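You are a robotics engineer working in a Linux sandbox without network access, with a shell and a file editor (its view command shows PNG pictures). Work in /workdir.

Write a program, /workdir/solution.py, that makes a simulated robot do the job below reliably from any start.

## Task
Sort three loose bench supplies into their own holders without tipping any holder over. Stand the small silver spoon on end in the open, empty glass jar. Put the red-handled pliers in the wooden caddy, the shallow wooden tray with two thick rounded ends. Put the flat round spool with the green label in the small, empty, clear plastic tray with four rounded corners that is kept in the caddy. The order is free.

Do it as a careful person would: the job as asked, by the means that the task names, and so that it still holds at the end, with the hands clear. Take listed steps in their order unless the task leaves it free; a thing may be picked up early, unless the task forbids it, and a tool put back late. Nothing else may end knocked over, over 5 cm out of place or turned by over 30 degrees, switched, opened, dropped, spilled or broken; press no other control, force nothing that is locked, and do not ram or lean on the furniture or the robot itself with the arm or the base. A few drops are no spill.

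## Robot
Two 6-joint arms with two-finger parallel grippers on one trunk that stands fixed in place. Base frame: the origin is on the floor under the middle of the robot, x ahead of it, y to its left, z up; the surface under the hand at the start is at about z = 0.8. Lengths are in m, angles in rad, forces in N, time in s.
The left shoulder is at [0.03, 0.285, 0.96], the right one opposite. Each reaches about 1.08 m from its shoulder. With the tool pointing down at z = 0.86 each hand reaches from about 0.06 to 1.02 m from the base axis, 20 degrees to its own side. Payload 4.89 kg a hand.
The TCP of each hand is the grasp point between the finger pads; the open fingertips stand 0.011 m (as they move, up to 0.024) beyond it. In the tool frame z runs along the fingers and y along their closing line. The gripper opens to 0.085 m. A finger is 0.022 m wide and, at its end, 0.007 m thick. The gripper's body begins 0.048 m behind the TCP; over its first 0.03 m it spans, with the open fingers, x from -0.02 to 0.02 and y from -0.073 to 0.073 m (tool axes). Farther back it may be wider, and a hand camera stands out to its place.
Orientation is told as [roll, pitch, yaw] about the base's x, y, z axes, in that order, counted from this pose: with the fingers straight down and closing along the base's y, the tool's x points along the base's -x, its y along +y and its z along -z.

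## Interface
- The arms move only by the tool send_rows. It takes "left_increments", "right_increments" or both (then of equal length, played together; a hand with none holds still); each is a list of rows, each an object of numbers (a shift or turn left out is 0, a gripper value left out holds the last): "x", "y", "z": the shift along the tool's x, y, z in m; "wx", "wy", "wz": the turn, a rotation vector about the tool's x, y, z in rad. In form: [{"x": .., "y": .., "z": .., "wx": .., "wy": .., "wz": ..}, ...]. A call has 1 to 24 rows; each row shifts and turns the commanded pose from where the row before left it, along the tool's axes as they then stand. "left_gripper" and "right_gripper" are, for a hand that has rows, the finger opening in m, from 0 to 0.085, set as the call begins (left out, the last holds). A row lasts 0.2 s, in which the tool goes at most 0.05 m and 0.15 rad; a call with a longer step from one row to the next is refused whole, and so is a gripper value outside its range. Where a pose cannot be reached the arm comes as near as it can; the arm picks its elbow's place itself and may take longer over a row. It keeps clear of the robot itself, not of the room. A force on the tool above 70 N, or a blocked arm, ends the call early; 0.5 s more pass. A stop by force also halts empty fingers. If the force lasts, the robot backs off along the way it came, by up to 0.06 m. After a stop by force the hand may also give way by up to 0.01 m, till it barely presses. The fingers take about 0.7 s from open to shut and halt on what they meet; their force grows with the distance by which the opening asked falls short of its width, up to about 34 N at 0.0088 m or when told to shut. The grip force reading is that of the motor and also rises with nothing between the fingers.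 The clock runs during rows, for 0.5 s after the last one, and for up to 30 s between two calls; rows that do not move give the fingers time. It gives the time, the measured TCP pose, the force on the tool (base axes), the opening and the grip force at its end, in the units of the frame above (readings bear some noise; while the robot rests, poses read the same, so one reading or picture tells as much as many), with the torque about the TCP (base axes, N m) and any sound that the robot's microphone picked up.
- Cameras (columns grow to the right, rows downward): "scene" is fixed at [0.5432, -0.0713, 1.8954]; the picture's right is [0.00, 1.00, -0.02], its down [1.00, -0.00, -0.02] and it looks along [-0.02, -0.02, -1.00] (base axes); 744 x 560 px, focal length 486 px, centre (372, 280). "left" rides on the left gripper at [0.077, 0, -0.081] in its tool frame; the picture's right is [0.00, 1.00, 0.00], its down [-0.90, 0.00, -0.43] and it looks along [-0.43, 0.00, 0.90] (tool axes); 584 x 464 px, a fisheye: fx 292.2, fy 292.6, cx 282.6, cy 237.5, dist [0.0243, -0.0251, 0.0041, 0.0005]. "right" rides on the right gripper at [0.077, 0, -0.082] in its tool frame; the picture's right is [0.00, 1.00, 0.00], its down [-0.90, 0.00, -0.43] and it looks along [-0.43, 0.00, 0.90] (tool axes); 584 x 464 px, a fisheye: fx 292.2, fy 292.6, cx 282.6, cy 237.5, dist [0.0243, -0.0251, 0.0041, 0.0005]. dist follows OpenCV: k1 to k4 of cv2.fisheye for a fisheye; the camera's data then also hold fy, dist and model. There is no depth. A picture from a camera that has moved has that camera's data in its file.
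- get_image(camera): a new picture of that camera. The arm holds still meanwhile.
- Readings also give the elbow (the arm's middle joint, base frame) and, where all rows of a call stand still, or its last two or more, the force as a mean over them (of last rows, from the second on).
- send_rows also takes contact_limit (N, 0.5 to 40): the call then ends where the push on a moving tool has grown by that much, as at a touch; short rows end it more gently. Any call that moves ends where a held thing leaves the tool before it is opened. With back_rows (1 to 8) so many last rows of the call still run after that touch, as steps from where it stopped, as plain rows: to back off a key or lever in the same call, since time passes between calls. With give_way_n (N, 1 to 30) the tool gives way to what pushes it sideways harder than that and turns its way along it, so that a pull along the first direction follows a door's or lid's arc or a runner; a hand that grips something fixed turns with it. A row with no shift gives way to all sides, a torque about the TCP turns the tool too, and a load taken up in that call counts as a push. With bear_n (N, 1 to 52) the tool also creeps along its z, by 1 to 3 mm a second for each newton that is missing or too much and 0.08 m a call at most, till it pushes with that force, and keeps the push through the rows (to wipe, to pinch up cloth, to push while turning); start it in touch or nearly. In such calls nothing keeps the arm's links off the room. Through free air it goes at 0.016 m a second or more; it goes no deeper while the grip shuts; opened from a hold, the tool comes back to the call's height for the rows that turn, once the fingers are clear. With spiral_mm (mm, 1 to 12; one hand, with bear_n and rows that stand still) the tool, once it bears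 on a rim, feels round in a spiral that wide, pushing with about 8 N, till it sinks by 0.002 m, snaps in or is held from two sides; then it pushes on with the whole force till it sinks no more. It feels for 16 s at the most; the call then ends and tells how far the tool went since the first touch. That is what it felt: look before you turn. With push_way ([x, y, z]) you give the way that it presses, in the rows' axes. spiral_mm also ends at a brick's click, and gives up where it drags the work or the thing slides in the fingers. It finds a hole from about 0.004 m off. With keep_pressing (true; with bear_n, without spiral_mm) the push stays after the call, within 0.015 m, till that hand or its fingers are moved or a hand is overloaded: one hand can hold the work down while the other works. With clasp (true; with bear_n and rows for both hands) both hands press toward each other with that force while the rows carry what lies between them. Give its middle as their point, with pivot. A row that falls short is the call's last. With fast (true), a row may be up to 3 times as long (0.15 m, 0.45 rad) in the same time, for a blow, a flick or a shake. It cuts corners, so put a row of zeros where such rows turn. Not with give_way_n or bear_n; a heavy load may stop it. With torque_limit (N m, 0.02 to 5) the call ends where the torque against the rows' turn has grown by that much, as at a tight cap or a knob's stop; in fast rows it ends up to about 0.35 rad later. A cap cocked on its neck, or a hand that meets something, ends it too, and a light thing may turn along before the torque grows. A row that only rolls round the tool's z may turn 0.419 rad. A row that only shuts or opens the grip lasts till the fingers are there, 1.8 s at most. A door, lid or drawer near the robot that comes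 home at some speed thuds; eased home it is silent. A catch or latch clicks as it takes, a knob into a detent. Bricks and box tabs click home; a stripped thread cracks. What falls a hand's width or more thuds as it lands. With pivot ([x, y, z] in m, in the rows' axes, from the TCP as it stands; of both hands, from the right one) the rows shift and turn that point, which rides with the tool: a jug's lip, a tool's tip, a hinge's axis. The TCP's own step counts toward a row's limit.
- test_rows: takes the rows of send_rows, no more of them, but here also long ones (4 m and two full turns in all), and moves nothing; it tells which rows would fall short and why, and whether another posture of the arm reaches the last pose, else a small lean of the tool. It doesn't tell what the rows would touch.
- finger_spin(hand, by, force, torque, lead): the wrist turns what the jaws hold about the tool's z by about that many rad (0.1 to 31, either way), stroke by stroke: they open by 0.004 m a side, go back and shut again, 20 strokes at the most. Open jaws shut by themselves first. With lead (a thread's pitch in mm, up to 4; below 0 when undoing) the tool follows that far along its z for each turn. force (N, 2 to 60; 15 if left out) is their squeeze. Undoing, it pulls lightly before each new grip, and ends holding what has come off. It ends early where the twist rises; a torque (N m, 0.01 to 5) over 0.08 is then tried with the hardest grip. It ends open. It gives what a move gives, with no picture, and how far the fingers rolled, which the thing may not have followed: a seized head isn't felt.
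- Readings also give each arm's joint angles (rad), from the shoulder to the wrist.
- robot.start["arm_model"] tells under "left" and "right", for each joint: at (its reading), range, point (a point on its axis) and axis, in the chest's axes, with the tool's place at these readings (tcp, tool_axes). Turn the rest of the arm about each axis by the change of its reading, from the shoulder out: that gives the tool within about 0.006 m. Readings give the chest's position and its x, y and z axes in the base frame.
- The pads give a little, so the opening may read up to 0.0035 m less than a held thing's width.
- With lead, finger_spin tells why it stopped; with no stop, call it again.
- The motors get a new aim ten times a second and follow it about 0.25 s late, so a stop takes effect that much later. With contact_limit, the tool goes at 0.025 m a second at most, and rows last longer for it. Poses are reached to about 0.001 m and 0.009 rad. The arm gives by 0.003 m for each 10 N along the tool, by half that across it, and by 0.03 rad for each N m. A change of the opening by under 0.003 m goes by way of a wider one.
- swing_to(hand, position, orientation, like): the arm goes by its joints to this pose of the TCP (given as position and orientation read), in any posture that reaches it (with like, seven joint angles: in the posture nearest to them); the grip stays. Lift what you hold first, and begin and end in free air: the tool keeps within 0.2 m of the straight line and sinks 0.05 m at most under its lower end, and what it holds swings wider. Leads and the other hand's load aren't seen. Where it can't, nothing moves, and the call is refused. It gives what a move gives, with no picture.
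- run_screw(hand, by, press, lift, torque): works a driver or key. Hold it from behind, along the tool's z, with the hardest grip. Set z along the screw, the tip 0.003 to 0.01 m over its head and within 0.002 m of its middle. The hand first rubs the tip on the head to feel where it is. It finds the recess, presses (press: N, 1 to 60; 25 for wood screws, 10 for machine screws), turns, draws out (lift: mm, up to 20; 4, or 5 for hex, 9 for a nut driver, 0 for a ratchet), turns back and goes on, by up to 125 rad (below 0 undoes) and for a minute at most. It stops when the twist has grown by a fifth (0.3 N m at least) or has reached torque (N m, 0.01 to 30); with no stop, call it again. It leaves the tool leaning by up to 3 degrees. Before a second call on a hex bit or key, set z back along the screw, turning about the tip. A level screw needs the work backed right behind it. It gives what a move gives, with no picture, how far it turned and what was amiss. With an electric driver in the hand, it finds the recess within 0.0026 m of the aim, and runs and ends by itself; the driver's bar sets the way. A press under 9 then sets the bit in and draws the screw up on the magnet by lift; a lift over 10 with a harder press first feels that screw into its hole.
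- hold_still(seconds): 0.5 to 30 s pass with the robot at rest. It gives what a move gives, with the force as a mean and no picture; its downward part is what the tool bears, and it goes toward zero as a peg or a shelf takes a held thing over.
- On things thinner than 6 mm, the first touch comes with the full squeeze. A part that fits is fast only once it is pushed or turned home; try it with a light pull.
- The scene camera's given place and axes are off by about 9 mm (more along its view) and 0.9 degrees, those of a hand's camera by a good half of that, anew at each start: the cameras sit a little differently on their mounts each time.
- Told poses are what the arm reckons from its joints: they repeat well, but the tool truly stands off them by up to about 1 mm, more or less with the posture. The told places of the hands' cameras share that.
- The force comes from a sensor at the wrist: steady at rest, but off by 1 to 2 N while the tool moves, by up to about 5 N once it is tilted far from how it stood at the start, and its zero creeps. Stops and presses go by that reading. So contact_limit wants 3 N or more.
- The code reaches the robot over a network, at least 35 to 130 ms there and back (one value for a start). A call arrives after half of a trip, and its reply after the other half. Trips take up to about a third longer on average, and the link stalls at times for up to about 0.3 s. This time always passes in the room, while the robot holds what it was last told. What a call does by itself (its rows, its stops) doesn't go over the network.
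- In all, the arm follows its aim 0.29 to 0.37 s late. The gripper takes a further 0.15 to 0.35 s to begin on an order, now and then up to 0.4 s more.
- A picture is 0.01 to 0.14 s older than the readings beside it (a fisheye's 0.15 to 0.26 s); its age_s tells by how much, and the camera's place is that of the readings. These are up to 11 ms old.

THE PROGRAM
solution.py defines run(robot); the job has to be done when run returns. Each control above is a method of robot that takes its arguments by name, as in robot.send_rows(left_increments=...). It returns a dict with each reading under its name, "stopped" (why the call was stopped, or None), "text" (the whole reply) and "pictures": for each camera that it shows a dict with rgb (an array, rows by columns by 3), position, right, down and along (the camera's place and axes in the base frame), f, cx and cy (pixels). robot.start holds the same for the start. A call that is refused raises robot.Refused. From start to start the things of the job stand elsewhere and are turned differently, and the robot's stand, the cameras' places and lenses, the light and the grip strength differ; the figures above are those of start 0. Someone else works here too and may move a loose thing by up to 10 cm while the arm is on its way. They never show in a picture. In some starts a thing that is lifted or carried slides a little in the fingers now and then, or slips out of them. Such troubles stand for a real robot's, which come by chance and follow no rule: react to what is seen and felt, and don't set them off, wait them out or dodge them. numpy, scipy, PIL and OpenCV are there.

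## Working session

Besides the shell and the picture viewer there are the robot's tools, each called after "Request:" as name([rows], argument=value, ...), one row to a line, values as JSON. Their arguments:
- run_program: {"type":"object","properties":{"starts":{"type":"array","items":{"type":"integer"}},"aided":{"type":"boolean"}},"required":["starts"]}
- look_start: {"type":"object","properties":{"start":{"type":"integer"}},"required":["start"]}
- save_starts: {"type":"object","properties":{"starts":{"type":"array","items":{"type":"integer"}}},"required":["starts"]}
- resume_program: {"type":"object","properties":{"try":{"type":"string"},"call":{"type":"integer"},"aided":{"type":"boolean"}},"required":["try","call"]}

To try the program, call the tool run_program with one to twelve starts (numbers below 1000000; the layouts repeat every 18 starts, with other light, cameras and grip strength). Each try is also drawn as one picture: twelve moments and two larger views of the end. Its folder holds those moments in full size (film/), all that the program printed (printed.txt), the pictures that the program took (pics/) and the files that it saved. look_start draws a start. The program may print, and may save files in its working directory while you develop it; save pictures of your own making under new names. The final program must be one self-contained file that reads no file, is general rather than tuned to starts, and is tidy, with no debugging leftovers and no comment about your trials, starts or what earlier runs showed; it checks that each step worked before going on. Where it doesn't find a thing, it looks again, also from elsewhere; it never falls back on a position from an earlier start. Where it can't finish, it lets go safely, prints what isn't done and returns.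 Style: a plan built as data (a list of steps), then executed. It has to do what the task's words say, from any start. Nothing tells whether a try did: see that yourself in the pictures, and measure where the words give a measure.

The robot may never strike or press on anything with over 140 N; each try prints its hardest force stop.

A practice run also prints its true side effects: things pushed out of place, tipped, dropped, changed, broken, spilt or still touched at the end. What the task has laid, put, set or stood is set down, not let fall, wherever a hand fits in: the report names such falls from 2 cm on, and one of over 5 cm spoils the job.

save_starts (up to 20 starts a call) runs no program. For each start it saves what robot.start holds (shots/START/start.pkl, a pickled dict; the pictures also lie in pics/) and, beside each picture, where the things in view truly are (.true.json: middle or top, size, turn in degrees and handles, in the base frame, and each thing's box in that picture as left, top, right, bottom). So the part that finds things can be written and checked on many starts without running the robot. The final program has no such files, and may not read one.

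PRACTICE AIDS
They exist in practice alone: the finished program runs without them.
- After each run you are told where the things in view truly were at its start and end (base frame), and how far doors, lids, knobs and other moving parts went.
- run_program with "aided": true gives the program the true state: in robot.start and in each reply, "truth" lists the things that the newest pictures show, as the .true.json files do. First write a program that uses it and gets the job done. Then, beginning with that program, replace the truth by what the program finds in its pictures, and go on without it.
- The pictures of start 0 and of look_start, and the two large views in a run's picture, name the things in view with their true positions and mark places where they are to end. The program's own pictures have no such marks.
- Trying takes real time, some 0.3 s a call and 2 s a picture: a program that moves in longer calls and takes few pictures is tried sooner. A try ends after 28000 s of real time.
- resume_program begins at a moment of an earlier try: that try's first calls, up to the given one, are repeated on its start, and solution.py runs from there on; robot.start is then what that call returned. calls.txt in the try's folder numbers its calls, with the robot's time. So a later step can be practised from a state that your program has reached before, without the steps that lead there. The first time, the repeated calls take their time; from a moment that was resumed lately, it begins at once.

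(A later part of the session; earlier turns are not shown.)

```bash
cd /workdir; cat src/80_work.py
```

```text
# ---------------------------------------------------------------- the work

# Camera places over the bench: x, y, z, and the camera's side and the pitch in degrees.
ROW = [(0.23, -0.14, 1.17, 180, 22), (0.29, -0.20, 1.17, 180, 20), (0.355, -0.14, 1.17, 180, 15),
       (0.42, -0.20, 1.17, 180, 10), (0.485, -0.14, 1.17, 180, 5), (0.55, -0.20, 1.17, 180, 0),
       (0.615, -0.14, 1.17, 180, 0), (0.68, -0.20, 1.16, 180, -5), (0.745, -0.13, 1.15, 180, -15),
       (0.80, -0.19, 1.12, 180, -20)]
TOUR = [(0.55, -0.28, 1.12, -90, 0), (0.36, -0.28, 1.14, -100, 10), *ROW, (0.72, -0.02, 1.12, 90, 0),
        (0.48, 0.0, 1.12, 90, -15), (0.50, 0.15, 1.12, 170, 15), (0.36, 0.13, 1.12, 180, -5)]
PARKED = frame([0.45, 0.48, 1.25], tool_axes(rad(200)))
REGIONS = {BOARD: ((0.1, -0.6), (0.8, 0.1)), CLEANER: ((0.2, -0.6), (1.0, 0.1)), CADDY: ((0.15, -0.2), (0.85, 0.5))}
WORKTOP = ((0.13, -0.42), (1.2, 0.2))
LOOKOUTS = {TRAY: (0.065, 0, 0.085), JAR: (0.035, 0.05, 0.15)}   # in the tool frame
SLIDES = {SPOOL: (0.003, 0.001, 0.003, 0.03, 0.06, 0), PLIERS: (0.004, 0.001, 0.003, 0.03, 0.06, 0.02),
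          SPOON: (0.004, 0.001, 0.003, 0.03, 0.06, 0.02)}
SEAT_SEARCH = [(0, 0), (0, 0.0018), (0, -0.0018), (0.0025, 0), (-0.0025, 0), (0, 0)]     # in the tray's axes


def camera_at(position, side, pitch):
    axes = tool_axes(side, pitch)
    return frame(position - axes @ CAMERA[:3, 3], axes)


class Worker:
    """Does the steps of the plan with the right hand, and keeps what it has seen."""

    def __init__(self, robot):
        self.arm, self.idle = Arm(robot, "right"), Arm(robot, "left")
        self.mount = np.zeros(6)
        self.points = np.zeros((0, 3))      # on edges that belong to none of the things
        self.poses = {}
        self.lost = set()                   # things that are not where they were last seen
        self.placed = set()                 # things that have been let into their holders
        self.tried = []                     # poses of the hand at which it has taken or failed to lay a thing
        self.bare = []                      # places of the bench where something has lain
        self.thing = self.grasp = None      # what the hand holds, and how
        self.sight = None                   # the pose in the tool frame in which it appears to the camera
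        self.seen = []  #DEV

    # ------------------------------------------------------------ looking

    def missing(self, thing):
        return thing not in self.poses or thing in self.lost

    def look(self):
        picture = self.arm.picture()
        self.seen.append((self.arm.pose, self.arm.width))  #DEV
        dump("seen", dict(seen=self.seen, mount=self.mount))  #DEV
        dbg("  look", len(self.seen) - 1)  #DEV
        return View(picture, self.arm.width, self.mount)

    def tour(self):
        views = []
        for *position, side, pitch in TOUR:
            goal = camera_at(position, rad(side), rad(pitch))
            if self.poses and not views:
                self.travel(goal)
            else:
                self.go(goal)
            views.append(self.look())
        return views

    def look_down(self, spot, height):
        """A view from as nearly above a spot as the arm reaches."""
        inward = unit((self.arm.linkage.foot - spot) * [1, 1, 0])
        planner = self.planner()
        for rise, pull in itertools.product((0, 0.04, 0.08), sorted(np.arange(-0.2, 0.4, 0.02), key=abs)):
            goal = camera_at([*(spot + pull * inward)[:2], BENCH + height + rise], np.arctan2(inward[1], inward[0]),
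                             rad(15) - np.arctan2(pull, height))
            if planner.gap(goal, self.arm.width, self.grasp and self.grasp.pose) > 0.02:
                self.travel(goal)
                return self.look()
        raise Trouble("the camera cannot be brought over the place")

    def find(self, thing, views, low, high):
        """Search a region for a thing and note its pose; tells whether it was found."""
        options = candidates(thing, views, low, high)
        if thing in (SPOON, JAR):
            taken = [apply(self.poses[other], other.body[::9])[:, :2] for other in (SPOOL, PLIERS) if other in self.poses]
            core = np.array([0.047 * (thing is SPOON), 0, 0])
            options = [(pose, rating) for pose, rating in options
                       if all(np.linalg.norm(body - apply(pose, core)[:2], axis=1).min() > 0.008 for body in taken)]
        if not self.missing(thing):
            pose, rating = settle(thing, views, self.poses[thing], 0.003)
            options.append((pose, rating + (0.15 if pose[2, 3] > thing.rest + 0.003 else 0.04)))
        elif thing in self.lost and thing in GRASPS:
            covers = self.planner(thing).covers
            raised = [propped(thing, nearest(views, pose[:3, 3], 5), pose) for pose, _ in options[:3] if covers(pose)]
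            dbg(" propped", [(round(float(r), 2), show(p)) for p, r in raised[:1]])  #DEV
            options += [(pose, rating - 0.04) for pose, rating in raised if pose[2, 3] > thing.rest + 0.003]
        options.sort(key=lambda option: -option[1])
        dbg(" find", thing.name, len(views), [(round(float(r), 2), show(p)) for p, r in options[:1]], [round(float(r), 2) for p, r in options], "moved", thing in self.poses and options and round(apart(thing, options[0][0], self.poses[thing]) * 1e3, 1))  #DEV
        if not options or options[0][1] < thing.least:
            return False
        first = thing not in self.poses
        self.poses[thing] = options[0][0]
        self.lost.discard(thing)
        if first and thing in (SPOOL, PLIERS, SPOON, JAR):
            self.bare.append(self.poses[thing][:3, 3])
            self.points = self.without(thing, self.points)
        return True

    def surroundings(self, thing, reach):
        around = reach + abs(thing.body[:, :2]).max() + 0.02
        return self.poses[thing][:2, 3] - around, self.poses[thing][:2, 3] + around

    def find_near(self, thing, views):
        return self.find(thing, views, *self.surroundings(thing, 0.12))

    def searches(self, thing):
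        """Views from more and more places, each time with the region that they cover."""
        if thing in self.poses:
            spot, views = self.poses[thing][:3, 3], []
            for height, offsets in ((0.24, ((0, 0), (0.04, 0.06))), (0.28, ((0.11, -0.07), (-0.09, -0.06), (-0.04, 0.12)))):
                views += [self.look_down(spot + [*offset, 0], height) for offset in offsets]
                yield views, *self.surroundings(thing, height - 0.1)
        region = REGIONS.get(thing, WORKTOP)
        yield self.tour(), *region
        yield [self.look_down(np.array([x, y, BENCH]), 0.22)
               for x in np.arange(0.28, 1.1, 0.13) for y in (-0.22, -0.06)], *region

    def hunt(self, thing):
        self.lost.add(thing)
        for search in self.searches(thing):
            if self.find(thing, *search) or thing is PLIERS and self.shut_pliers(*search):
                return
        raise DeadEnd(f"no {thing.name} in sight")

    def shut_pliers(self, views, low, high):
        """Search a region for open pliers and pinch their handles together; tells whether there were any."""
        pose, rating = max((option for form in GAPING for option in candidates(form, views, low, high)),
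                           key=lambda option: option[1])
        dbg(" gaping", round(rating, 2), show(pose))  #DEV
        if rating < GAPING[0].least:
            return False
        self.poses[PLIERS] = pose
        grasp = self.planner(PLIERS).reachable(list(shutting_grasps()))[0][1]
        self.travel(backed(pose @ grasp.pose, HOVER), grasp.opening)
        if self.lower(pose @ grasp.pose) > 0.0045:
            raise Trouble("the fingers met something over the open pliers")
        self.arm.grip(0)
        self.arm.grip(grasp.opening - 0.012)
        self.go(backed(self.arm.pose, HOVER), step=0.015)
        self.lost.discard(PLIERS)
        return True

    def without(self, thing, points):
        body = apply(self.poses[thing], thing.body[::5])
        return points[(cKDTree(body[:, :2]).query(points[:, :2])[0] > 0.012) | (points[:, 2] > body[:, 2].max() + 0.015)]

    def fit_held(self, view, pose, spread):
        cues = SPOON_RIM if self.thing is SPOON else self.thing.fine
        return refine(self.thing, [view], pose, spread, cues, 0.01)

    def see_taken(self, view):
        """Measure how the shutting fingers have shifted the thing, and note how it looks between them."""
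        spread = [0.002 * (self.thing is not PLIERS), 0.002, 0, 0, 0, 0.04]
        pose = self.fit_held(view, view.tool @ inv(self.grasp.pose), spread)[0]
        dbg(" taken", show(self.grasp.pose @ inv(view.tool) @ pose))  #DEV
        self.grasp = self.grasp._replace(pose=inv(pose) @ view.tool)
        self.sight = inv(view.tool) @ self.fit_held(view, pose, SLIDES[self.thing])[0]

    def see_held(self, view):
        """Follow the thing if it has slid in the fingers; tells how far it has."""
        self.check_hold()
        expected, spread = view.tool @ self.sight, np.array(SLIDES[self.thing])
        unmoved = self.fit_held(view, expected, spread / 10)[1]
        pose, rating = max([self.fit_held(view, expected, spread),
                            self.fit_held(view, fit(self.thing.rough, [view], expected, 3 * spread)[0], spread / 2)],
                           key=lambda option: option[1])
        dbg(" held", self.thing.name, round(unmoved, 2), round(rating, 2), "change", show(inv(expected) @ pose))  #DEV
        slid = apart(self.thing, pose, expected)
        if rating < max(unmoved + min(0.04 + 8 * slid, 0.2), 0.8 * self.thing.least):
            return 0.0
        self.sight = inv(view.tool) @ pose
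        self.grasp = self.grasp._replace(pose=inv(pose) @ expected @ self.grasp.pose)
        return slid

    # ------------------------------------------------------------ moving

    def planner(self, thing=None):
        return Planner(self.arm.linkage, self.points, self.poses, thing or self.thing, self.tried)

    def go(self, *goals, **options):
        """Move, and make sure that nothing was met and nothing was lost."""
        stopped = self.arm.move(*goals, **options)
        self.check_hold()
        if stopped:
            raise Trouble("the hand met something on its way")

    def travel(self, goal, width=None):
        corners = self.planner().route(self.arm.pose, goal, max(width or 0, self.arm.width), self.grasp and self.grasp.pose)
        self.go(*corners, step=0.03 if self.thing else 0.04, width=width)

    def lower(self, goal):
        """Feel the way to a pose; tells how far short of it the hand was stopped."""
        way = goal[:3, 3] - self.arm.pose[:3, 3]
        near = shifted(goal, -0.006 * unit(way))
        stopped = np.linalg.norm(way) > 0.01 and self.arm.move(near, step=0.005, touch=4)
        stopped = stopped or self.arm.move(goal, step=0.0015, touch=4)
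        self.check_hold()
        return (goal[:3, 3] - self.arm.pose[:3, 3]) @ unit(way) if stopped else 0.0

    def check_hold(self):
        if self.thing and self.arm.width < 0.001:
            thing = self.thing
            self.put_note()
            self.lost.add(thing)
            self.arm.grip(0.02)
            raise Trouble(f"the {thing.name} slipped out of the fingers")

    def put_note(self):
        """Note that the thing is no longer held, but lies below the hand."""
        pose = self.arm.pose @ inv(self.grasp.pose)
        self.poses[self.thing] = frame([*pose[:2, 3], BENCH], turn(UP * yaw(pose) * (self.thing is not SPOOL)))
        self.thing = self.grasp = None

    def release(self, slack):
        self.arm.grip(self.arm.width + slack)
        self.leave()

    def leave(self):
        self.put_note()
        self.go(backed(self.arm.pose, HOVER), step=0.012)

    def over(self, pose, height):
        """The hand's pose that has the held thing, or else the fingertips, so high over a pose of that thing."""
        return shifted(pose, UP * (height + max(0, tips_below(self.grasp.pose, self.arm.width)))) @ self.grasp.pose

    # ------------------------------------------------------------ steps

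    def survey_bench(self):
        self.idle.move(PARKED)
        views = self.tour()
        self.mount = calibrate(views)
        for view in views:
            view.correct(self.mount)
        self.points = relief_points([view for view, place in zip(views, TOUR) if place in ROW])
        for thing in (BOARD, CLEANER, CADDY, SPOOL, PLIERS, SPOON, JAR):
            self.find(thing, views, *REGIONS.get(thing, WORKTOP))

    def survey_caddy(self):
        if self.missing(CADDY):
            self.hunt(CADDY)
        spots = apply(self.poses[CADDY], np.array([(-0.09, -0.03, 0), (-0.035, 0.03, 0), (0.025, -0.03, 0), (0.08, 0.03, 0)]))
        views = [self.look_down(spot, 0.25) for spot in spots]
        if not self.find_near(CADDY, views):
            self.hunt(CADDY)
            raise Trouble("the caddy was not where it had been")
        caddy = self.poses[CADDY]
        inner, outer = apply(inv(caddy), relief_points(views)), apply(inv(caddy), self.points)
        inner = inner[(abs(inner[:, :2]) < CADDY_INSIDE - 0.01).all(1) & (inner[:, 2] > 0.012) & (inner[:, 2] < 0.038)]
        inner = inner[cKDTree(inner).query(inner, k=14)[0][:, -1] < 0.005]
        outer = outer[(abs(outer[:, :2]) > CADDY.body[:, :2].max(0) + 0.008).any(1)]
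        self.points = apply(caddy, np.vstack([inner, outer, floor_marks(views, caddy)]))
        dump("map", dict(points=self.points, poses={t.name: p for t, p in self.poses.items()}))  #DEV
        if not self.find(TRAY, views, caddy[:2, 3] - 0.17, caddy[:2, 3] + 0.17):
            self.poses[TRAY] = frame([*caddy[:2, 3], TRAY.rest])
            self.lost.add(TRAY)

    def approach(self, thing):
        """Bring the open hand over a thing and see it once more from there; gives the grasp."""
        for _ in range(4):
            if self.missing(thing):
                self.hunt(thing)
            grasp, before = self.planner(thing).grasp(), self.poses[thing]
            dbg(" grasp", thing.name, round(grasp.cost, 1), show(grasp.pose), grasp.opening, grasp.direct)  #DEV
            self.travel(backed(before @ grasp.pose, HOVER), grasp.opening)
            if not self.find_near(thing, [self.look()]):
                self.lost.add(thing)
            elif apart(thing, before, self.poses[thing]) < 0.012:
                self.poses[thing] = halfway(before, self.poses[thing])
                return grasp
        raise Trouble(f"could not keep the {thing.name} in sight")

    def take(self, thing):
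        """Pick a thing up, after a last look before the fingers shut."""
        grasp = self.approach(thing)
        goal = self.poses[thing] @ grasp.pose
        fresh = not self.planner().repeats(goal)
        self.tried.append(goal)
        self.lost.add(thing)
        self.go(backed(goal, 0.05), step=0.015)
        if self.lower(goal) > 0.0045:
            raise Trouble(f"the fingers met something over the {thing.name}")
        pose, rating = settle(thing, [self.look()], self.poses[thing], 0.003)
        dbg(" bottom", round(rating, 2), show(inv(self.poses[thing]) @ pose))  #DEV
        if rating < 0.6 * thing.least or apart(thing, pose, self.poses[thing]) > 0.011:
            raise Trouble(f"no {thing.name} between the fingers")
        across = goal[:3, 1] * (inv(goal) @ pose @ grasp.pose)[1, 3]
        self.poses[thing] = shifted(self.poses[thing], across)
        self.lower(shifted(goal, across - 0.002 * UP * (thing is SPOON)))
        self.arm.grip(0)
        shallow = (self.arm.pose - goal)[2, 3] > 0.0035
        dbg(" rise", round((self.arm.pose - goal)[2, 3], 4))  #DEV
        if shallow and fresh or not max(0.6 * grasp.width, grasp.width - 0.007) < self.arm.width < grasp.width + 0.006:
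            self.arm.grip(grasp.opening)
            raise Trouble(f"the fingers did not shut well on the {thing.name}")
        self.lost.discard(thing)
        self.thing, self.grasp = thing, grasp._replace(pose=inv(self.poses[thing]) @ self.arm.pose)
        self.see_taken(self.look())
        self.go(backed(self.arm.pose, LIFT), step=0.012)
        self.see_held(self.look())

    def set_aside(self):
        """Lay what the hand holds on a bare spot of the bench."""
        if not self.thing:
            return
        self.placed.discard(self.thing)
        pose = self.planner().spare_place(self.grasp.pose, self.arm.width, np.array(self.bare))[1]
        if pose is None:
            raise Trouble(f"there is no bare spot for the {self.thing.name}")
        dbg(" aside", show(pose))  #DEV
        self.travel(shifted(pose, 0.04 * UP) @ self.grasp.pose)
        self.see_held(self.look())
        self.lower(self.over(pose, -0.003))
        self.release(0.015)

    def fetch(self, thing, holder):
        """Get a thing into the hand in such a way that it can go into its holder."""
        self.placed.discard(thing)
        if self.thing is not thing:
            self.set_aside()
        if self.missing(CADDY) and holder is not JAR:
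            self.survey_caddy()
        if self.missing(holder):
            self.hunt(holder)
        for _ in range(3):
            if not self.thing:
                self.take(thing)
            if self.grasp.direct and self.planner().place(self.grasp.pose, self.arm.width)[1] is not None:
                return
            self.set_aside()
        raise Trouble(f"no grasp of the {thing.name} suits the {holder.name}")

    def place(self):
        _, pose, way = self.planner().place(self.grasp.pose, self.arm.width)
        if pose is None:
            raise Trouble(f"the {self.thing.name} cannot be put in as it is held")
        dbg(" place", round(_, 1), show(pose))  #DEV
        return pose, way

    def carry(self, thing, holder):
        """Bring the thing to its holder, and make sure of the holder's place."""
        for _ in range(3):
            tool, before = self.place()[0] @ self.grasp.pose, self.poses[holder]
            axes = turn(np.cross(UP, tool[:3, 2]) * (holder is JAR)) @ tool[:3, :3]
            planner = self.planner()
            lookouts = (frame(before[:3, 3] - axes @ LOOKOUTS[holder] + rise * UP, axes) for rise in np.arange(0, 0.15, 0.01))
            lookout = next((each for each in lookouts if planner.gap(each, self.arm.width, self.grasp.pose) > 0.017), None)
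            if lookout is None:
                view = self.look_down(before[:3, 3] + [0, 0.05, 0], 0.26)
            else:
                self.travel(lookout)
                view = self.look()
            self.see_held(view)
            if not self.find_near(holder, [view]):
                self.hunt(holder)
            elif np.linalg.norm((before - self.poses[holder])[:3, 3]) < 0.012:
                return
        raise Trouble(f"could not keep the {holder.name} in sight")

    def seat_spool(self, thing, holder):
        """Let the spool into the tray until the fingertips are at its rim, and let go."""
        pose = self.place()[0]
        self.placed.add(SPOOL)
        self.travel(pose @ self.grasp.pose)
        rim = frame(self.poses[TRAY][:3, 3] + TRAY_HEIGHT * UP, pose[:3, :3])
        self.go(self.over(rim, 0.022), step=0.008)
        for aside in np.array(SEAT_SEARCH) @ self.poses[TRAY][:3, :2].T:
            self.go(self.over(shifted(rim, aside), 0.011), step=0.005, touch=4)
            view = self.look()
            self.see_held(view)
            self.check_under(TRAY, view)
            below = tips_below(self.grasp.pose, self.arm.width)
            if below > DEEPEST_HOLD:
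                break
            aim = shifted(rim, aside * (below < -0.002))
            for height in (0.006, 0.003):
                self.go(self.over(aim, height), step=0.003, touch=4)
            short = self.lower(self.over(aim, 0.0005 + min(0, below)))
            self.see_held(self.look())
            spool = inv(rim) @ self.arm.pose @ inv(self.grasp.pose)
            heights = apply(spool, SPOOL.outline[:90])[:, 2]
            poised = heights.max() < DEEPEST_HOLD + 0.001 and np.ptp(heights) < 0.003 and np.hypot(*spool[:2, 3]) < 0.001
            dbg(" depth", np.round([below, heights.min(), heights.max(), short], 4), show(spool))  #DEV
            if short < 0.002 and (heights.max() < -0.0012 or poised):
                if self.let_in():
                    return
                break
        self.go(shifted(self.arm.pose, 0.04 * UP), step=0.01)
        self.set_aside()
        raise Trouble("the spool does not get past the tray's rim")

    def let_in(self):
        """Open the fingers over the tray, but take the spool again if it stays on the rim; tells whether it is gone."""
        width = self.arm.width
        self.arm.grip(width + 0.0045)
        if not self.spool_in_tray([self.look()])[1]:
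            self.arm.grip(width - 0.009)
            if self.arm.width > width - 0.004:
                return False
        self.leave()
        return True

    def spool_in_tray(self, views):
        """The spool's pose, and whether it lies on the tray's floor."""
        seat = frame(self.poses[TRAY][:3, 3] + 0.001 * UP)
        pose, rating = refine(SPOOL, views, seat, [0.003, 0.003, 0.003, 0.06, 0.06, 0])
        off = (pose - seat)[:3, 3]
        dbg(" seated", round(rating, 2), show(inv(seat) @ pose))  #DEV
        return pose, rating > SPOOL.least and np.hypot(*off[:2]) < 0.007 and off[2] < 0.005 and pose[2, 2] > np.cos(rad(6))

    def check_under(self, holder, view):
        pose, rating = settle(holder, [view], self.poses[holder], 0.003)
        dbg(" under", holder.name, round(rating, 2), show(inv(self.poses[holder]) @ pose))  #DEV
        if rating < 0.14:
            self.lost.add(holder)
            raise Trouble(f"the {holder.name} is not under the hand")

    def hover(self, holder):
        """Come to the mouth of the holder; gives the pose in which the thing is to rest."""
        for _ in range(4):
            pose, way = self.place()
            self.travel(shifted(pose, way) @ self.grasp.pose)
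            view = self.look()
            self.check_under(holder, view)
            if self.see_held(view) < 0.004:
                self.go(shifted(pose, way) @ self.grasp.pose, step=0.01)
                return pose
        raise Trouble(f"the fingers keep letting the {self.thing.name} slide")

    def lay_pliers(self, thing, holder):
        pose = self.hover(CADDY)
        top = self.arm.pose
        self.placed.add(PLIERS)
        if self.lower(self.over(pose, -0.008)) > 0.018:
            self.tried.append(self.arm.pose)
            self.go(top, step=0.015)
            raise Trouble("the pliers do not get down to the caddy's floor")
        self.release(0.01)

    def stand_spoon(self, thing, holder):
        self.placed.add(SPOON)
        pose = self.hover(JAR)
        top = self.arm.pose
        if self.lower(shifted(pose, -0.004 * UP) @ self.grasp.pose) > 0.014:
            self.go(top, step=0.015)
            self.lost.add(JAR)
            raise Trouble("the spoon does not get down to the jar's floor")
        self.release(0.012)
        self.poses[SPOON] = pose

    def confirm(self, thing, pose, right):
        """Take note of what a check has found."""
        dbg(" check", thing.name, show(pose), right)  #DEV
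        if not right:
            self.placed.discard(thing)
            self.lost.add(thing)
            raise Trouble(f"no {thing.name} seen in the holder")
        self.lost.discard(thing)
        self.poses[thing] = pose

    def views_of(self, thing, height, offsets=((0, 0), (-0.05, 0.04))):
        return [self.look_down(self.poses[thing][:3, 3] + [*offset, 0], height) for offset in offsets]

    def check_spool(self, thing, holder):
        views = self.views_of(TRAY, 0.2)
        self.poses[TRAY] = settle(TRAY, views, self.poses[TRAY])[0]
        self.confirm(SPOOL, *self.spool_in_tray(views))

    def check_pliers(self, thing, holder):
        pose = shifted(self.poses[PLIERS], UP * (CADDY_FLOOR - self.poses[PLIERS][2, 3]))
        pose, rating = refine(PLIERS, self.views_of(PLIERS, 0.24), pose, [0.005, 0.005, 0.002, 0.04, 0.04, 0.08])
        inside = (abs(apply(inv(self.poses[CADDY]) @ pose, PLIERS.outline)[:, :2]) < CADDY_INSIDE + 0.006).all()
        dbg(" rating", round(rating, 2), show(inv(self.poses[CADDY]) @ pose))  #DEV
        self.confirm(PLIERS, pose, rating > 0.7 * PLIERS.least and inside and pose[2, 3] < CADDY_FLOOR + 0.016)

    def check_spoon(self, thing, holder):
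        views = self.views_of(JAR, 0.25, ((0, 0.07), (0, -0.05), (-0.08, 0.01)))
        jar, jar_rating = settle(JAR, views, self.poses[JAR], 0.003)
        poses = np.array([in_jar(jar[:3, 3], bearing, lean, 0.018)
                          for bearing in rad(np.arange(0, 360, 4)) for lean in rad(np.arange(12, 34, 3))])
        pose, rating = fit(SPOON_RIM, views, poses[rate(SPOON_RIM, views, poses).argmax()],
                           [0.003, 0.002, 0.002, 0.2, 0.03, 0.03])
        dbg(" rating", round(rating, 2), "jar", round(jar_rating, 2))  #DEV
        self.confirm(SPOON, pose, rating > 0.14 and jar_rating > 0.5 * JAR.least)

    def regain(self):
        """Get the hand into free air after a step has failed."""
        if self.arm.pose[2, 3] < BENCH + 0.11:
            self.arm.move(backed(self.arm.pose, HOVER), step=0.012)

    def withdraw(self):
        self.set_aside()
        self.travel(MIDWAY)


def floor_marks(views, caddy):
    """Points, in the caddy's frame, on the flat things that differ in hue from its floor."""
    points = Grid(0.008 - CADDY_INSIDE, CADDY_INSIDE - 0.008, 0.002).at(CADDY_FLOOR - BENCH + 0.003)
    votes = 0
    for view in views:
        colours, clear = view.sample(apply(caddy, points), view.logs)
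        warmth = blend(colours, 1, 0, -1)
        votes = votes + clear * np.where(warmth < 0.62 * np.median(warmth[clear]), 1, -1)
    return points[ndimage.binary_opening(votes > 0, np.ones((2, 2)))] - 0.003 * UP


# ---------------------------------------------------------------- the plan

Step = collections.namedtuple("Step", "text actions check things attempts")

SORTING = [
    Step("put the spool in the clear tray",
         [Worker.fetch, Worker.carry, Worker.seat_spool], Worker.check_spool, (SPOOL, TRAY), 8),
    Step("put the pliers in the caddy",
         [Worker.fetch, Worker.lay_pliers], Worker.check_pliers, (PLIERS, CADDY), 8),
    Step("stand the spoon in the jar",
         [Worker.fetch, Worker.carry, Worker.stand_spoon], Worker.check_spoon, (SPOON, JAR), 8),
]
PLAN = [
    Step("survey the bench", [Worker.survey_bench], None, (), 2),
    Step("look into the caddy", [Worker.survey_caddy], None, (), 2),
    *SORTING,
    *SORTING,       # the second time, what is in its holder is only checked
    Step("take the hand away", [Worker.withdraw], None, (), 2),
]


def perform(worker, step, faults):
    """Go through a step's actions, from the first again if one fails; gives the last trouble, or None."""
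    trouble = None
    for _ in range(step.attempts):
        try:
            for action in [] if (worker.placed - {worker.thing}).intersection(step.things) else step.actions:
                dbg("==", action.__name__, [t.name for t in step.things])  #DEV
                action(worker, *step.things)
            if step.check:
                step.check(worker, *step.things)
            return None
        except faults as error:
            trouble = error
            print(f"{step.text}: {error}")
            dbg("!!", error)  #DEV
            with contextlib.suppress(*faults):
                worker.regain()
            if isinstance(error, DeadEnd):
                break
    with contextlib.suppress(*faults):
        worker.set_aside()
    return trouble


def run(robot):
    worker = Worker(robot)
    troubles = {step.text: perform(worker, step, (Trouble, robot.Refused)) for step in PLAN}
    for text, trouble in troubles.items():
        if trouble:
            print(f"Not done: {text} ({trouble}).")
```

```bash
cd /workdir; cat src/30_view.py src/40_map.py
```

```text
# ---------------------------------------------------------------- pictures

def hand_boxes(width):
    """The gripper as boxes (low corner, high corner) in the tool frame; the last two are its camera."""
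    half, tip = width / 2, fingertip(width)
    boxes = []
    for inner, outer, deep, front, back in ((half, half + 0.011, 0.011, tip, tip - 0.012),
                                            (half, half + 0.015, 0.011, tip - 0.012, tip - 0.036),
                                            (half * 0.8, half + 0.034, 0.017, tip - 0.036, tip - 0.058),
                                            (half * 0.4, 0.05 + half * 0.6, 0.019, tip - 0.058, tip - 0.078),
                                            (0, 0.065 + half * 0.2, 0.02, tip - 0.078, -0.09)):
        boxes += [((-deep, inner, back), (deep, outer, front)), ((-deep, -outer, back), (deep, -inner, front))]
    return np.array(boxes + [((-0.02, -0.03, -0.1), (0.02, 0.03, -0.046)),
                             ((-0.034, -0.036, -0.15), (0.036, 0.036, -0.098)),
                             ((-0.056, -0.018, -0.12), (-0.03, 0.018, -0.08)),
                             ((0.03, -0.01, -0.125), (0.075, 0.01, -0.095)),
                             ((0.06, -0.021, -0.115), (0.103, 0.021, -0.072))])


@functools.lru_cache(None)
def hand_points(width):
    """Points all over the gripper, in the tool frame."""
    clouds = []
    for low, high in hand_boxes(width):
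        spacing = 0.007 if high[2] > -0.02 else 0.014
        ticks = [np.linspace(a, b, 2 + int((b - a) / spacing)) for a, b in zip(low, high)]
        grid = np.stack(np.meshgrid(*ticks, indexing="ij"), -1).reshape(-1, 3)
        clouds.append(grid[((grid == low) | (grid == high)).sum(1) >= 1])
    return np.vstack(clouds)


class View:
    """A picture of a hand camera with the poses of camera and tool."""

    def __init__(self, picture, width, mount):
        self.rgb = np.ascontiguousarray(picture["rgb"])
        self.logs = cv2.GaussianBlur(np.log(self.rgb.astype(np.float32) + 20), (0, 0), 0.8)
        self.focal = np.float32([picture["f"], picture["fy"]])
        self.centre = np.float32([picture["cx"], picture["cy"]])
        self.dist = np.float32(picture["dist"])
        self.told = camera_pose(picture)
        self.tool, self.width = self.told @ inv(CAMERA), width
        self.correct(mount)

    def correct(self, mount):
        """Apply the error of the camera's mount: a shift and a turn in the camera's own axes."""
        self.origin, self.axes = apply(self.told, mount[:3]), self.told[:3, :3] @ turn(mount[3:])
        rows, columns = self.rgb.shape[:2]
        v, u = np.mgrid[:rows, :columns]
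        clear = (np.hypot(u - self.centre[0], v - self.centre[1]) < 0.96 * self.focal[0]).astype(np.uint8)
        clear[[0, -1]], clear[:, [0, -1]] = 0, 0
        for low, high in hand_boxes(self.width)[:-2]:
            corners = np.array(list(itertools.product(*np.linspace(low - 0.001, high + 0.001, 3).T)))
            outline = self.project(apply(self.tool, corners))
            cv2.fillConvexPoly(clear, cv2.convexHull(outline.astype(np.int32)), 0)
        self.clear = clear

    def stretch(self, angle):
        s = angle * angle
        return 1 + s * (self.dist[0] + s * (self.dist[1] + s * (self.dist[2] + s * self.dist[3])))

    def project(self, points):
        local = (np.float32(points) - np.float32(self.origin)) @ np.float32(self.axes)
        across = np.hypot(local[..., 0], local[..., 1]) + 1e-9
        angle = np.arctan2(across, local[..., 2])
        return local[..., :2] * (angle * self.stretch(angle) / across)[..., None] * self.focal + self.centre

    def rays(self, pixels):
        """Directions in the camera's own axes."""
        flat = (pixels - self.centre) / self.focal
        radius = np.linalg.norm(flat, axis=-1, keepdims=True) + 1e-12
        angle = radius
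        for _ in range(6):
            angle = radius / self.stretch(angle)
        return np.concatenate([flat * np.sin(angle) / radius, np.cos(angle)], -1)

    def sample(self, points, image=None):
        """The picture at a 2D array of points, and where it shows the room, not the gripper."""
        pixels = self.project(points)
        return (cv2.remap(self.rgb if image is None else image, pixels, None, cv2.INTER_LINEAR),
                cv2.remap(self.clear, pixels, None, cv2.INTER_NEAREST) > 0)

    def worth(self, points):
        """How much this view counts for these points: the nearer, the more."""
        rays = points - np.float32(self.origin)
        return (0.1 / dot(rays, rays)) ** 3

    def gaze(self):
        """Where the middle of the picture lies on the bench."""
        return self.origin + self.axes[:, 2] * (BENCH - self.origin[2]) / min(self.axes[2, 2], -0.5)


class Grid:
    """A level raster; rows run along x and columns along y."""

    def __init__(self, low, high, cell):
        self.low, self.cell = np.array(low[:2], float), cell
        self.shape = tuple(np.ceil((np.array(high[:2]) - self.low) / cell).astype(int) + 1)
        self.xy = self.low + cell * np.stack(np.mgrid[:self.shape[0], :self.shape[1]], -1)

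    @classmethod
    def around(cls, centre, reach, cell):
        return cls(centre[:2] - reach, centre[:2] + reach, cell)

    def at(self, z):
        return np.dstack([self.xy, np.broadcast_to(z, self.shape)])

    def cells(self, points):
        index = np.clip(np.round((points[..., :2] - self.low) / self.cell).astype(int), 0, np.array(self.shape) - 1)
        return index[..., 0], index[..., 1]


def match_views(views):
    """Features seen in two views: the views' numbers and the rays in each camera's axes."""
    sift, found = cv2.SIFT_create(1500, contrastThreshold=0.015), []
    for view in views:
        grid = Grid.around(view.gaze(), 0.36, 0.0009)
        colour, clear = view.sample(grid.at(BENCH + 0.01))
        keys, codes = sift.detectAndCompute(cv2.cvtColor(colour, cv2.COLOR_RGB2GRAY),
                                            cv2.erode(clear.astype(np.uint8), np.ones((25, 25))))
        spots = grid.low + grid.cell * (np.array([key.pt[::-1] for key in keys]).reshape(-1, 2) - 0.25)
        found.append((spots, view.rays(view.project(np.c_[spots, np.full(len(spots), BENCH + 0.01)])), codes))
    pairs = []
    for (i, a), (j, b) in itertools.combinations(enumerate(found), 2):
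        if min(len(a[0]), len(b[0])) > 1:
            pairs += [(i, j, *a[1][m.queryIdx], *b[1][m.trainIdx])
                      for m, second in cv2.BFMatcher().knnMatch(a[2], b[2], k=2)
                      if m.distance < 0.72 * second.distance
                      and np.linalg.norm(a[0][m.queryIdx] - b[0][m.trainIdx]) < 0.04]
    return np.array(pairs).reshape(-1, 8)


def calibrate(views):
    """The error of the camera's mount that makes the rays to shared features meet."""
    pairs = match_views(views)
    if len(pairs) < 60:
        raise Trouble("the views share too few features to calibrate the camera")
    first, second = pairs[:, :2].astype(int).T
    told = np.array([view.told for view in views])
    origins, axes = told[:, :3, 3], told[:, :3, :3]

    def gaps(mount):
        turned, moved = axes @ turn(mount[3:]), origins + axes @ mount[:3]
        a = np.einsum("nij,nj->ni", turned[first], pairs[:, 2:5])
        b = np.einsum("nij,nj->ni", turned[second], pairs[:, 5:8])
        base = moved[second] - moved[first]
        scale = np.hypot(np.linalg.norm(np.cross(base, a), axis=1), np.linalg.norm(np.cross(base, b), axis=1))
        return (base * np.cross(a, b)).sum(1) / scale

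    mount = np.zeros(6)
    for tolerance in (0.02, 0.004, 0.0012):
        mount = least_squares(gaps, mount, loss="cauchy", f_scale=tolerance, x_scale=0.01).x
    dbg("mount", np.round(mount * 1e3, 1), len(pairs), "px", round(np.median(abs(gaps(mount))) * 292, 2))  #DEV
    return mount


# ---------------------------------------------------------------- what stands in the way

def edge_points(view, partners):
    """The places in the room of a view's edges, found by sweeping a level plane through them."""
    def logs(some):
        return cv2.GaussianBlur(np.log(some.rgb.astype(np.float32) + 20), (0, 0), 1.2)

    def window(a, b):
        return cv2.blur(cv2.transform(a * b, np.ones((1, 3))), (5, 5))

    def detail(image):
        fine = image - cv2.GaussianBlur(image, (0, 0), 1.5)
        return fine / np.sqrt(window(fine, fine) + 0.025 ** 2)[..., None]

    v, u = np.mgrid[:view.rgb.shape[0]:2, :view.rgb.shape[1]:2]
    rays = (view.rays(np.dstack([u, v])) @ view.axes.T).astype(np.float32)
    usable = (cv2.erode(view.clear[::2, ::2], np.ones((5, 5))) > 0) & (rays[..., 2] < -0.5)
    rays /= np.minimum(rays[..., 2:], -0.1)
    own = logs(view)[::2, ::2]
    slope = np.sqrt(sum((cv2.Sobel(own, -1, dx, 1 - dx) ** 2).sum(2) for dx in (0, 1)))
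    usable &= slope > 0.75 * cv2.dilate(slope, np.ones((5, 5)))
    own, images = detail(own), [logs(partner) for partner in partners]
    levels = BENCH + np.arange(-0.02, 0.2, 0.004)
    scores = []
    for z in levels:
        samples = [partner.sample(view.origin + rays * (z - view.origin[2]), image)
                   for partner, image in zip(partners, images)]
        scores.append(np.sort([(window(own, detail(seen)) * clear)[usable] for seen, clear in samples], 0)[-2])
    scores = np.array(scores)
    level, best = scores.argmax(0), scores.max(0)
    rival = np.where(abs(np.arange(len(levels))[:, None] - level) > 3, scores, -1).max(0)
    sure = (best > 0.5) & (best > rival + 0.15) & (level > 0) & (level < len(levels) - 1)
    return view.origin + rays[usable][sure] * (levels[level[sure], None] - view.origin[2])


def relief_points(row):
    """Points on what stands on the bench, each confirmed from another view of the row."""
    clouds = [edge_points(view, [row[j] for j in sorted(range(len(row)), key=lambda j: abs(j - i))[1:4]])
              for i, view in enumerate(row)]
    kept = []
    for i, cloud in enumerate(clouds):
        others = cKDTree(np.vstack(clouds[:i] + clouds[i + 1:]))
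        kept.append(cloud[others.query(cloud, k=3)[0][:, -1] < 0.008])
    return np.vstack(kept)



ROOM = Grid((0.0, -0.7), (1.3, 0.6), 0.002)


def height_map(points):
    heights = np.zeros(ROOM.shape, np.float32)
    np.maximum.at(heights, ROOM.cells(points), points[:, 2])
    return heights


def solid_relief(points):
    """Heights over the bench, with the gaps between the edges of tall things filled."""
    heights = height_map(points[points[:, 2] > BENCH + 0.006])
    closed = cv2.morphologyEx(heights, cv2.MORPH_CLOSE, cv2.getStructuringElement(cv2.MORPH_ELLIPSE, (21, 21)))
    return np.where(closed > BENCH + 0.03, closed, heights)


class Space:
    """Distances to the columns of a height map."""

    TOPS = np.float32(BENCH + np.r_[0.01:0.0599:0.005, 0.06:0.21:0.01])

    def __init__(self, heights):
        self.gaps = ROOM.cell * np.dstack([
            np.minimum(cv2.distanceTransform(np.uint8(heights <= below + 1e-4), cv2.DIST_L2, 5), 500)
            for below in (BENCH, *self.TOPS[:-1])])

    def clearance(self, points):
        above = np.maximum(np.float32(points[..., 2:]) - self.TOPS, 0)
        return np.sqrt((self.gaps[ROOM.cells(points)] ** 2 + above ** 2).min(-1))

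    def floor_clearance(self, points):
        return self.gaps[..., 0][ROOM.cells(points)]
```

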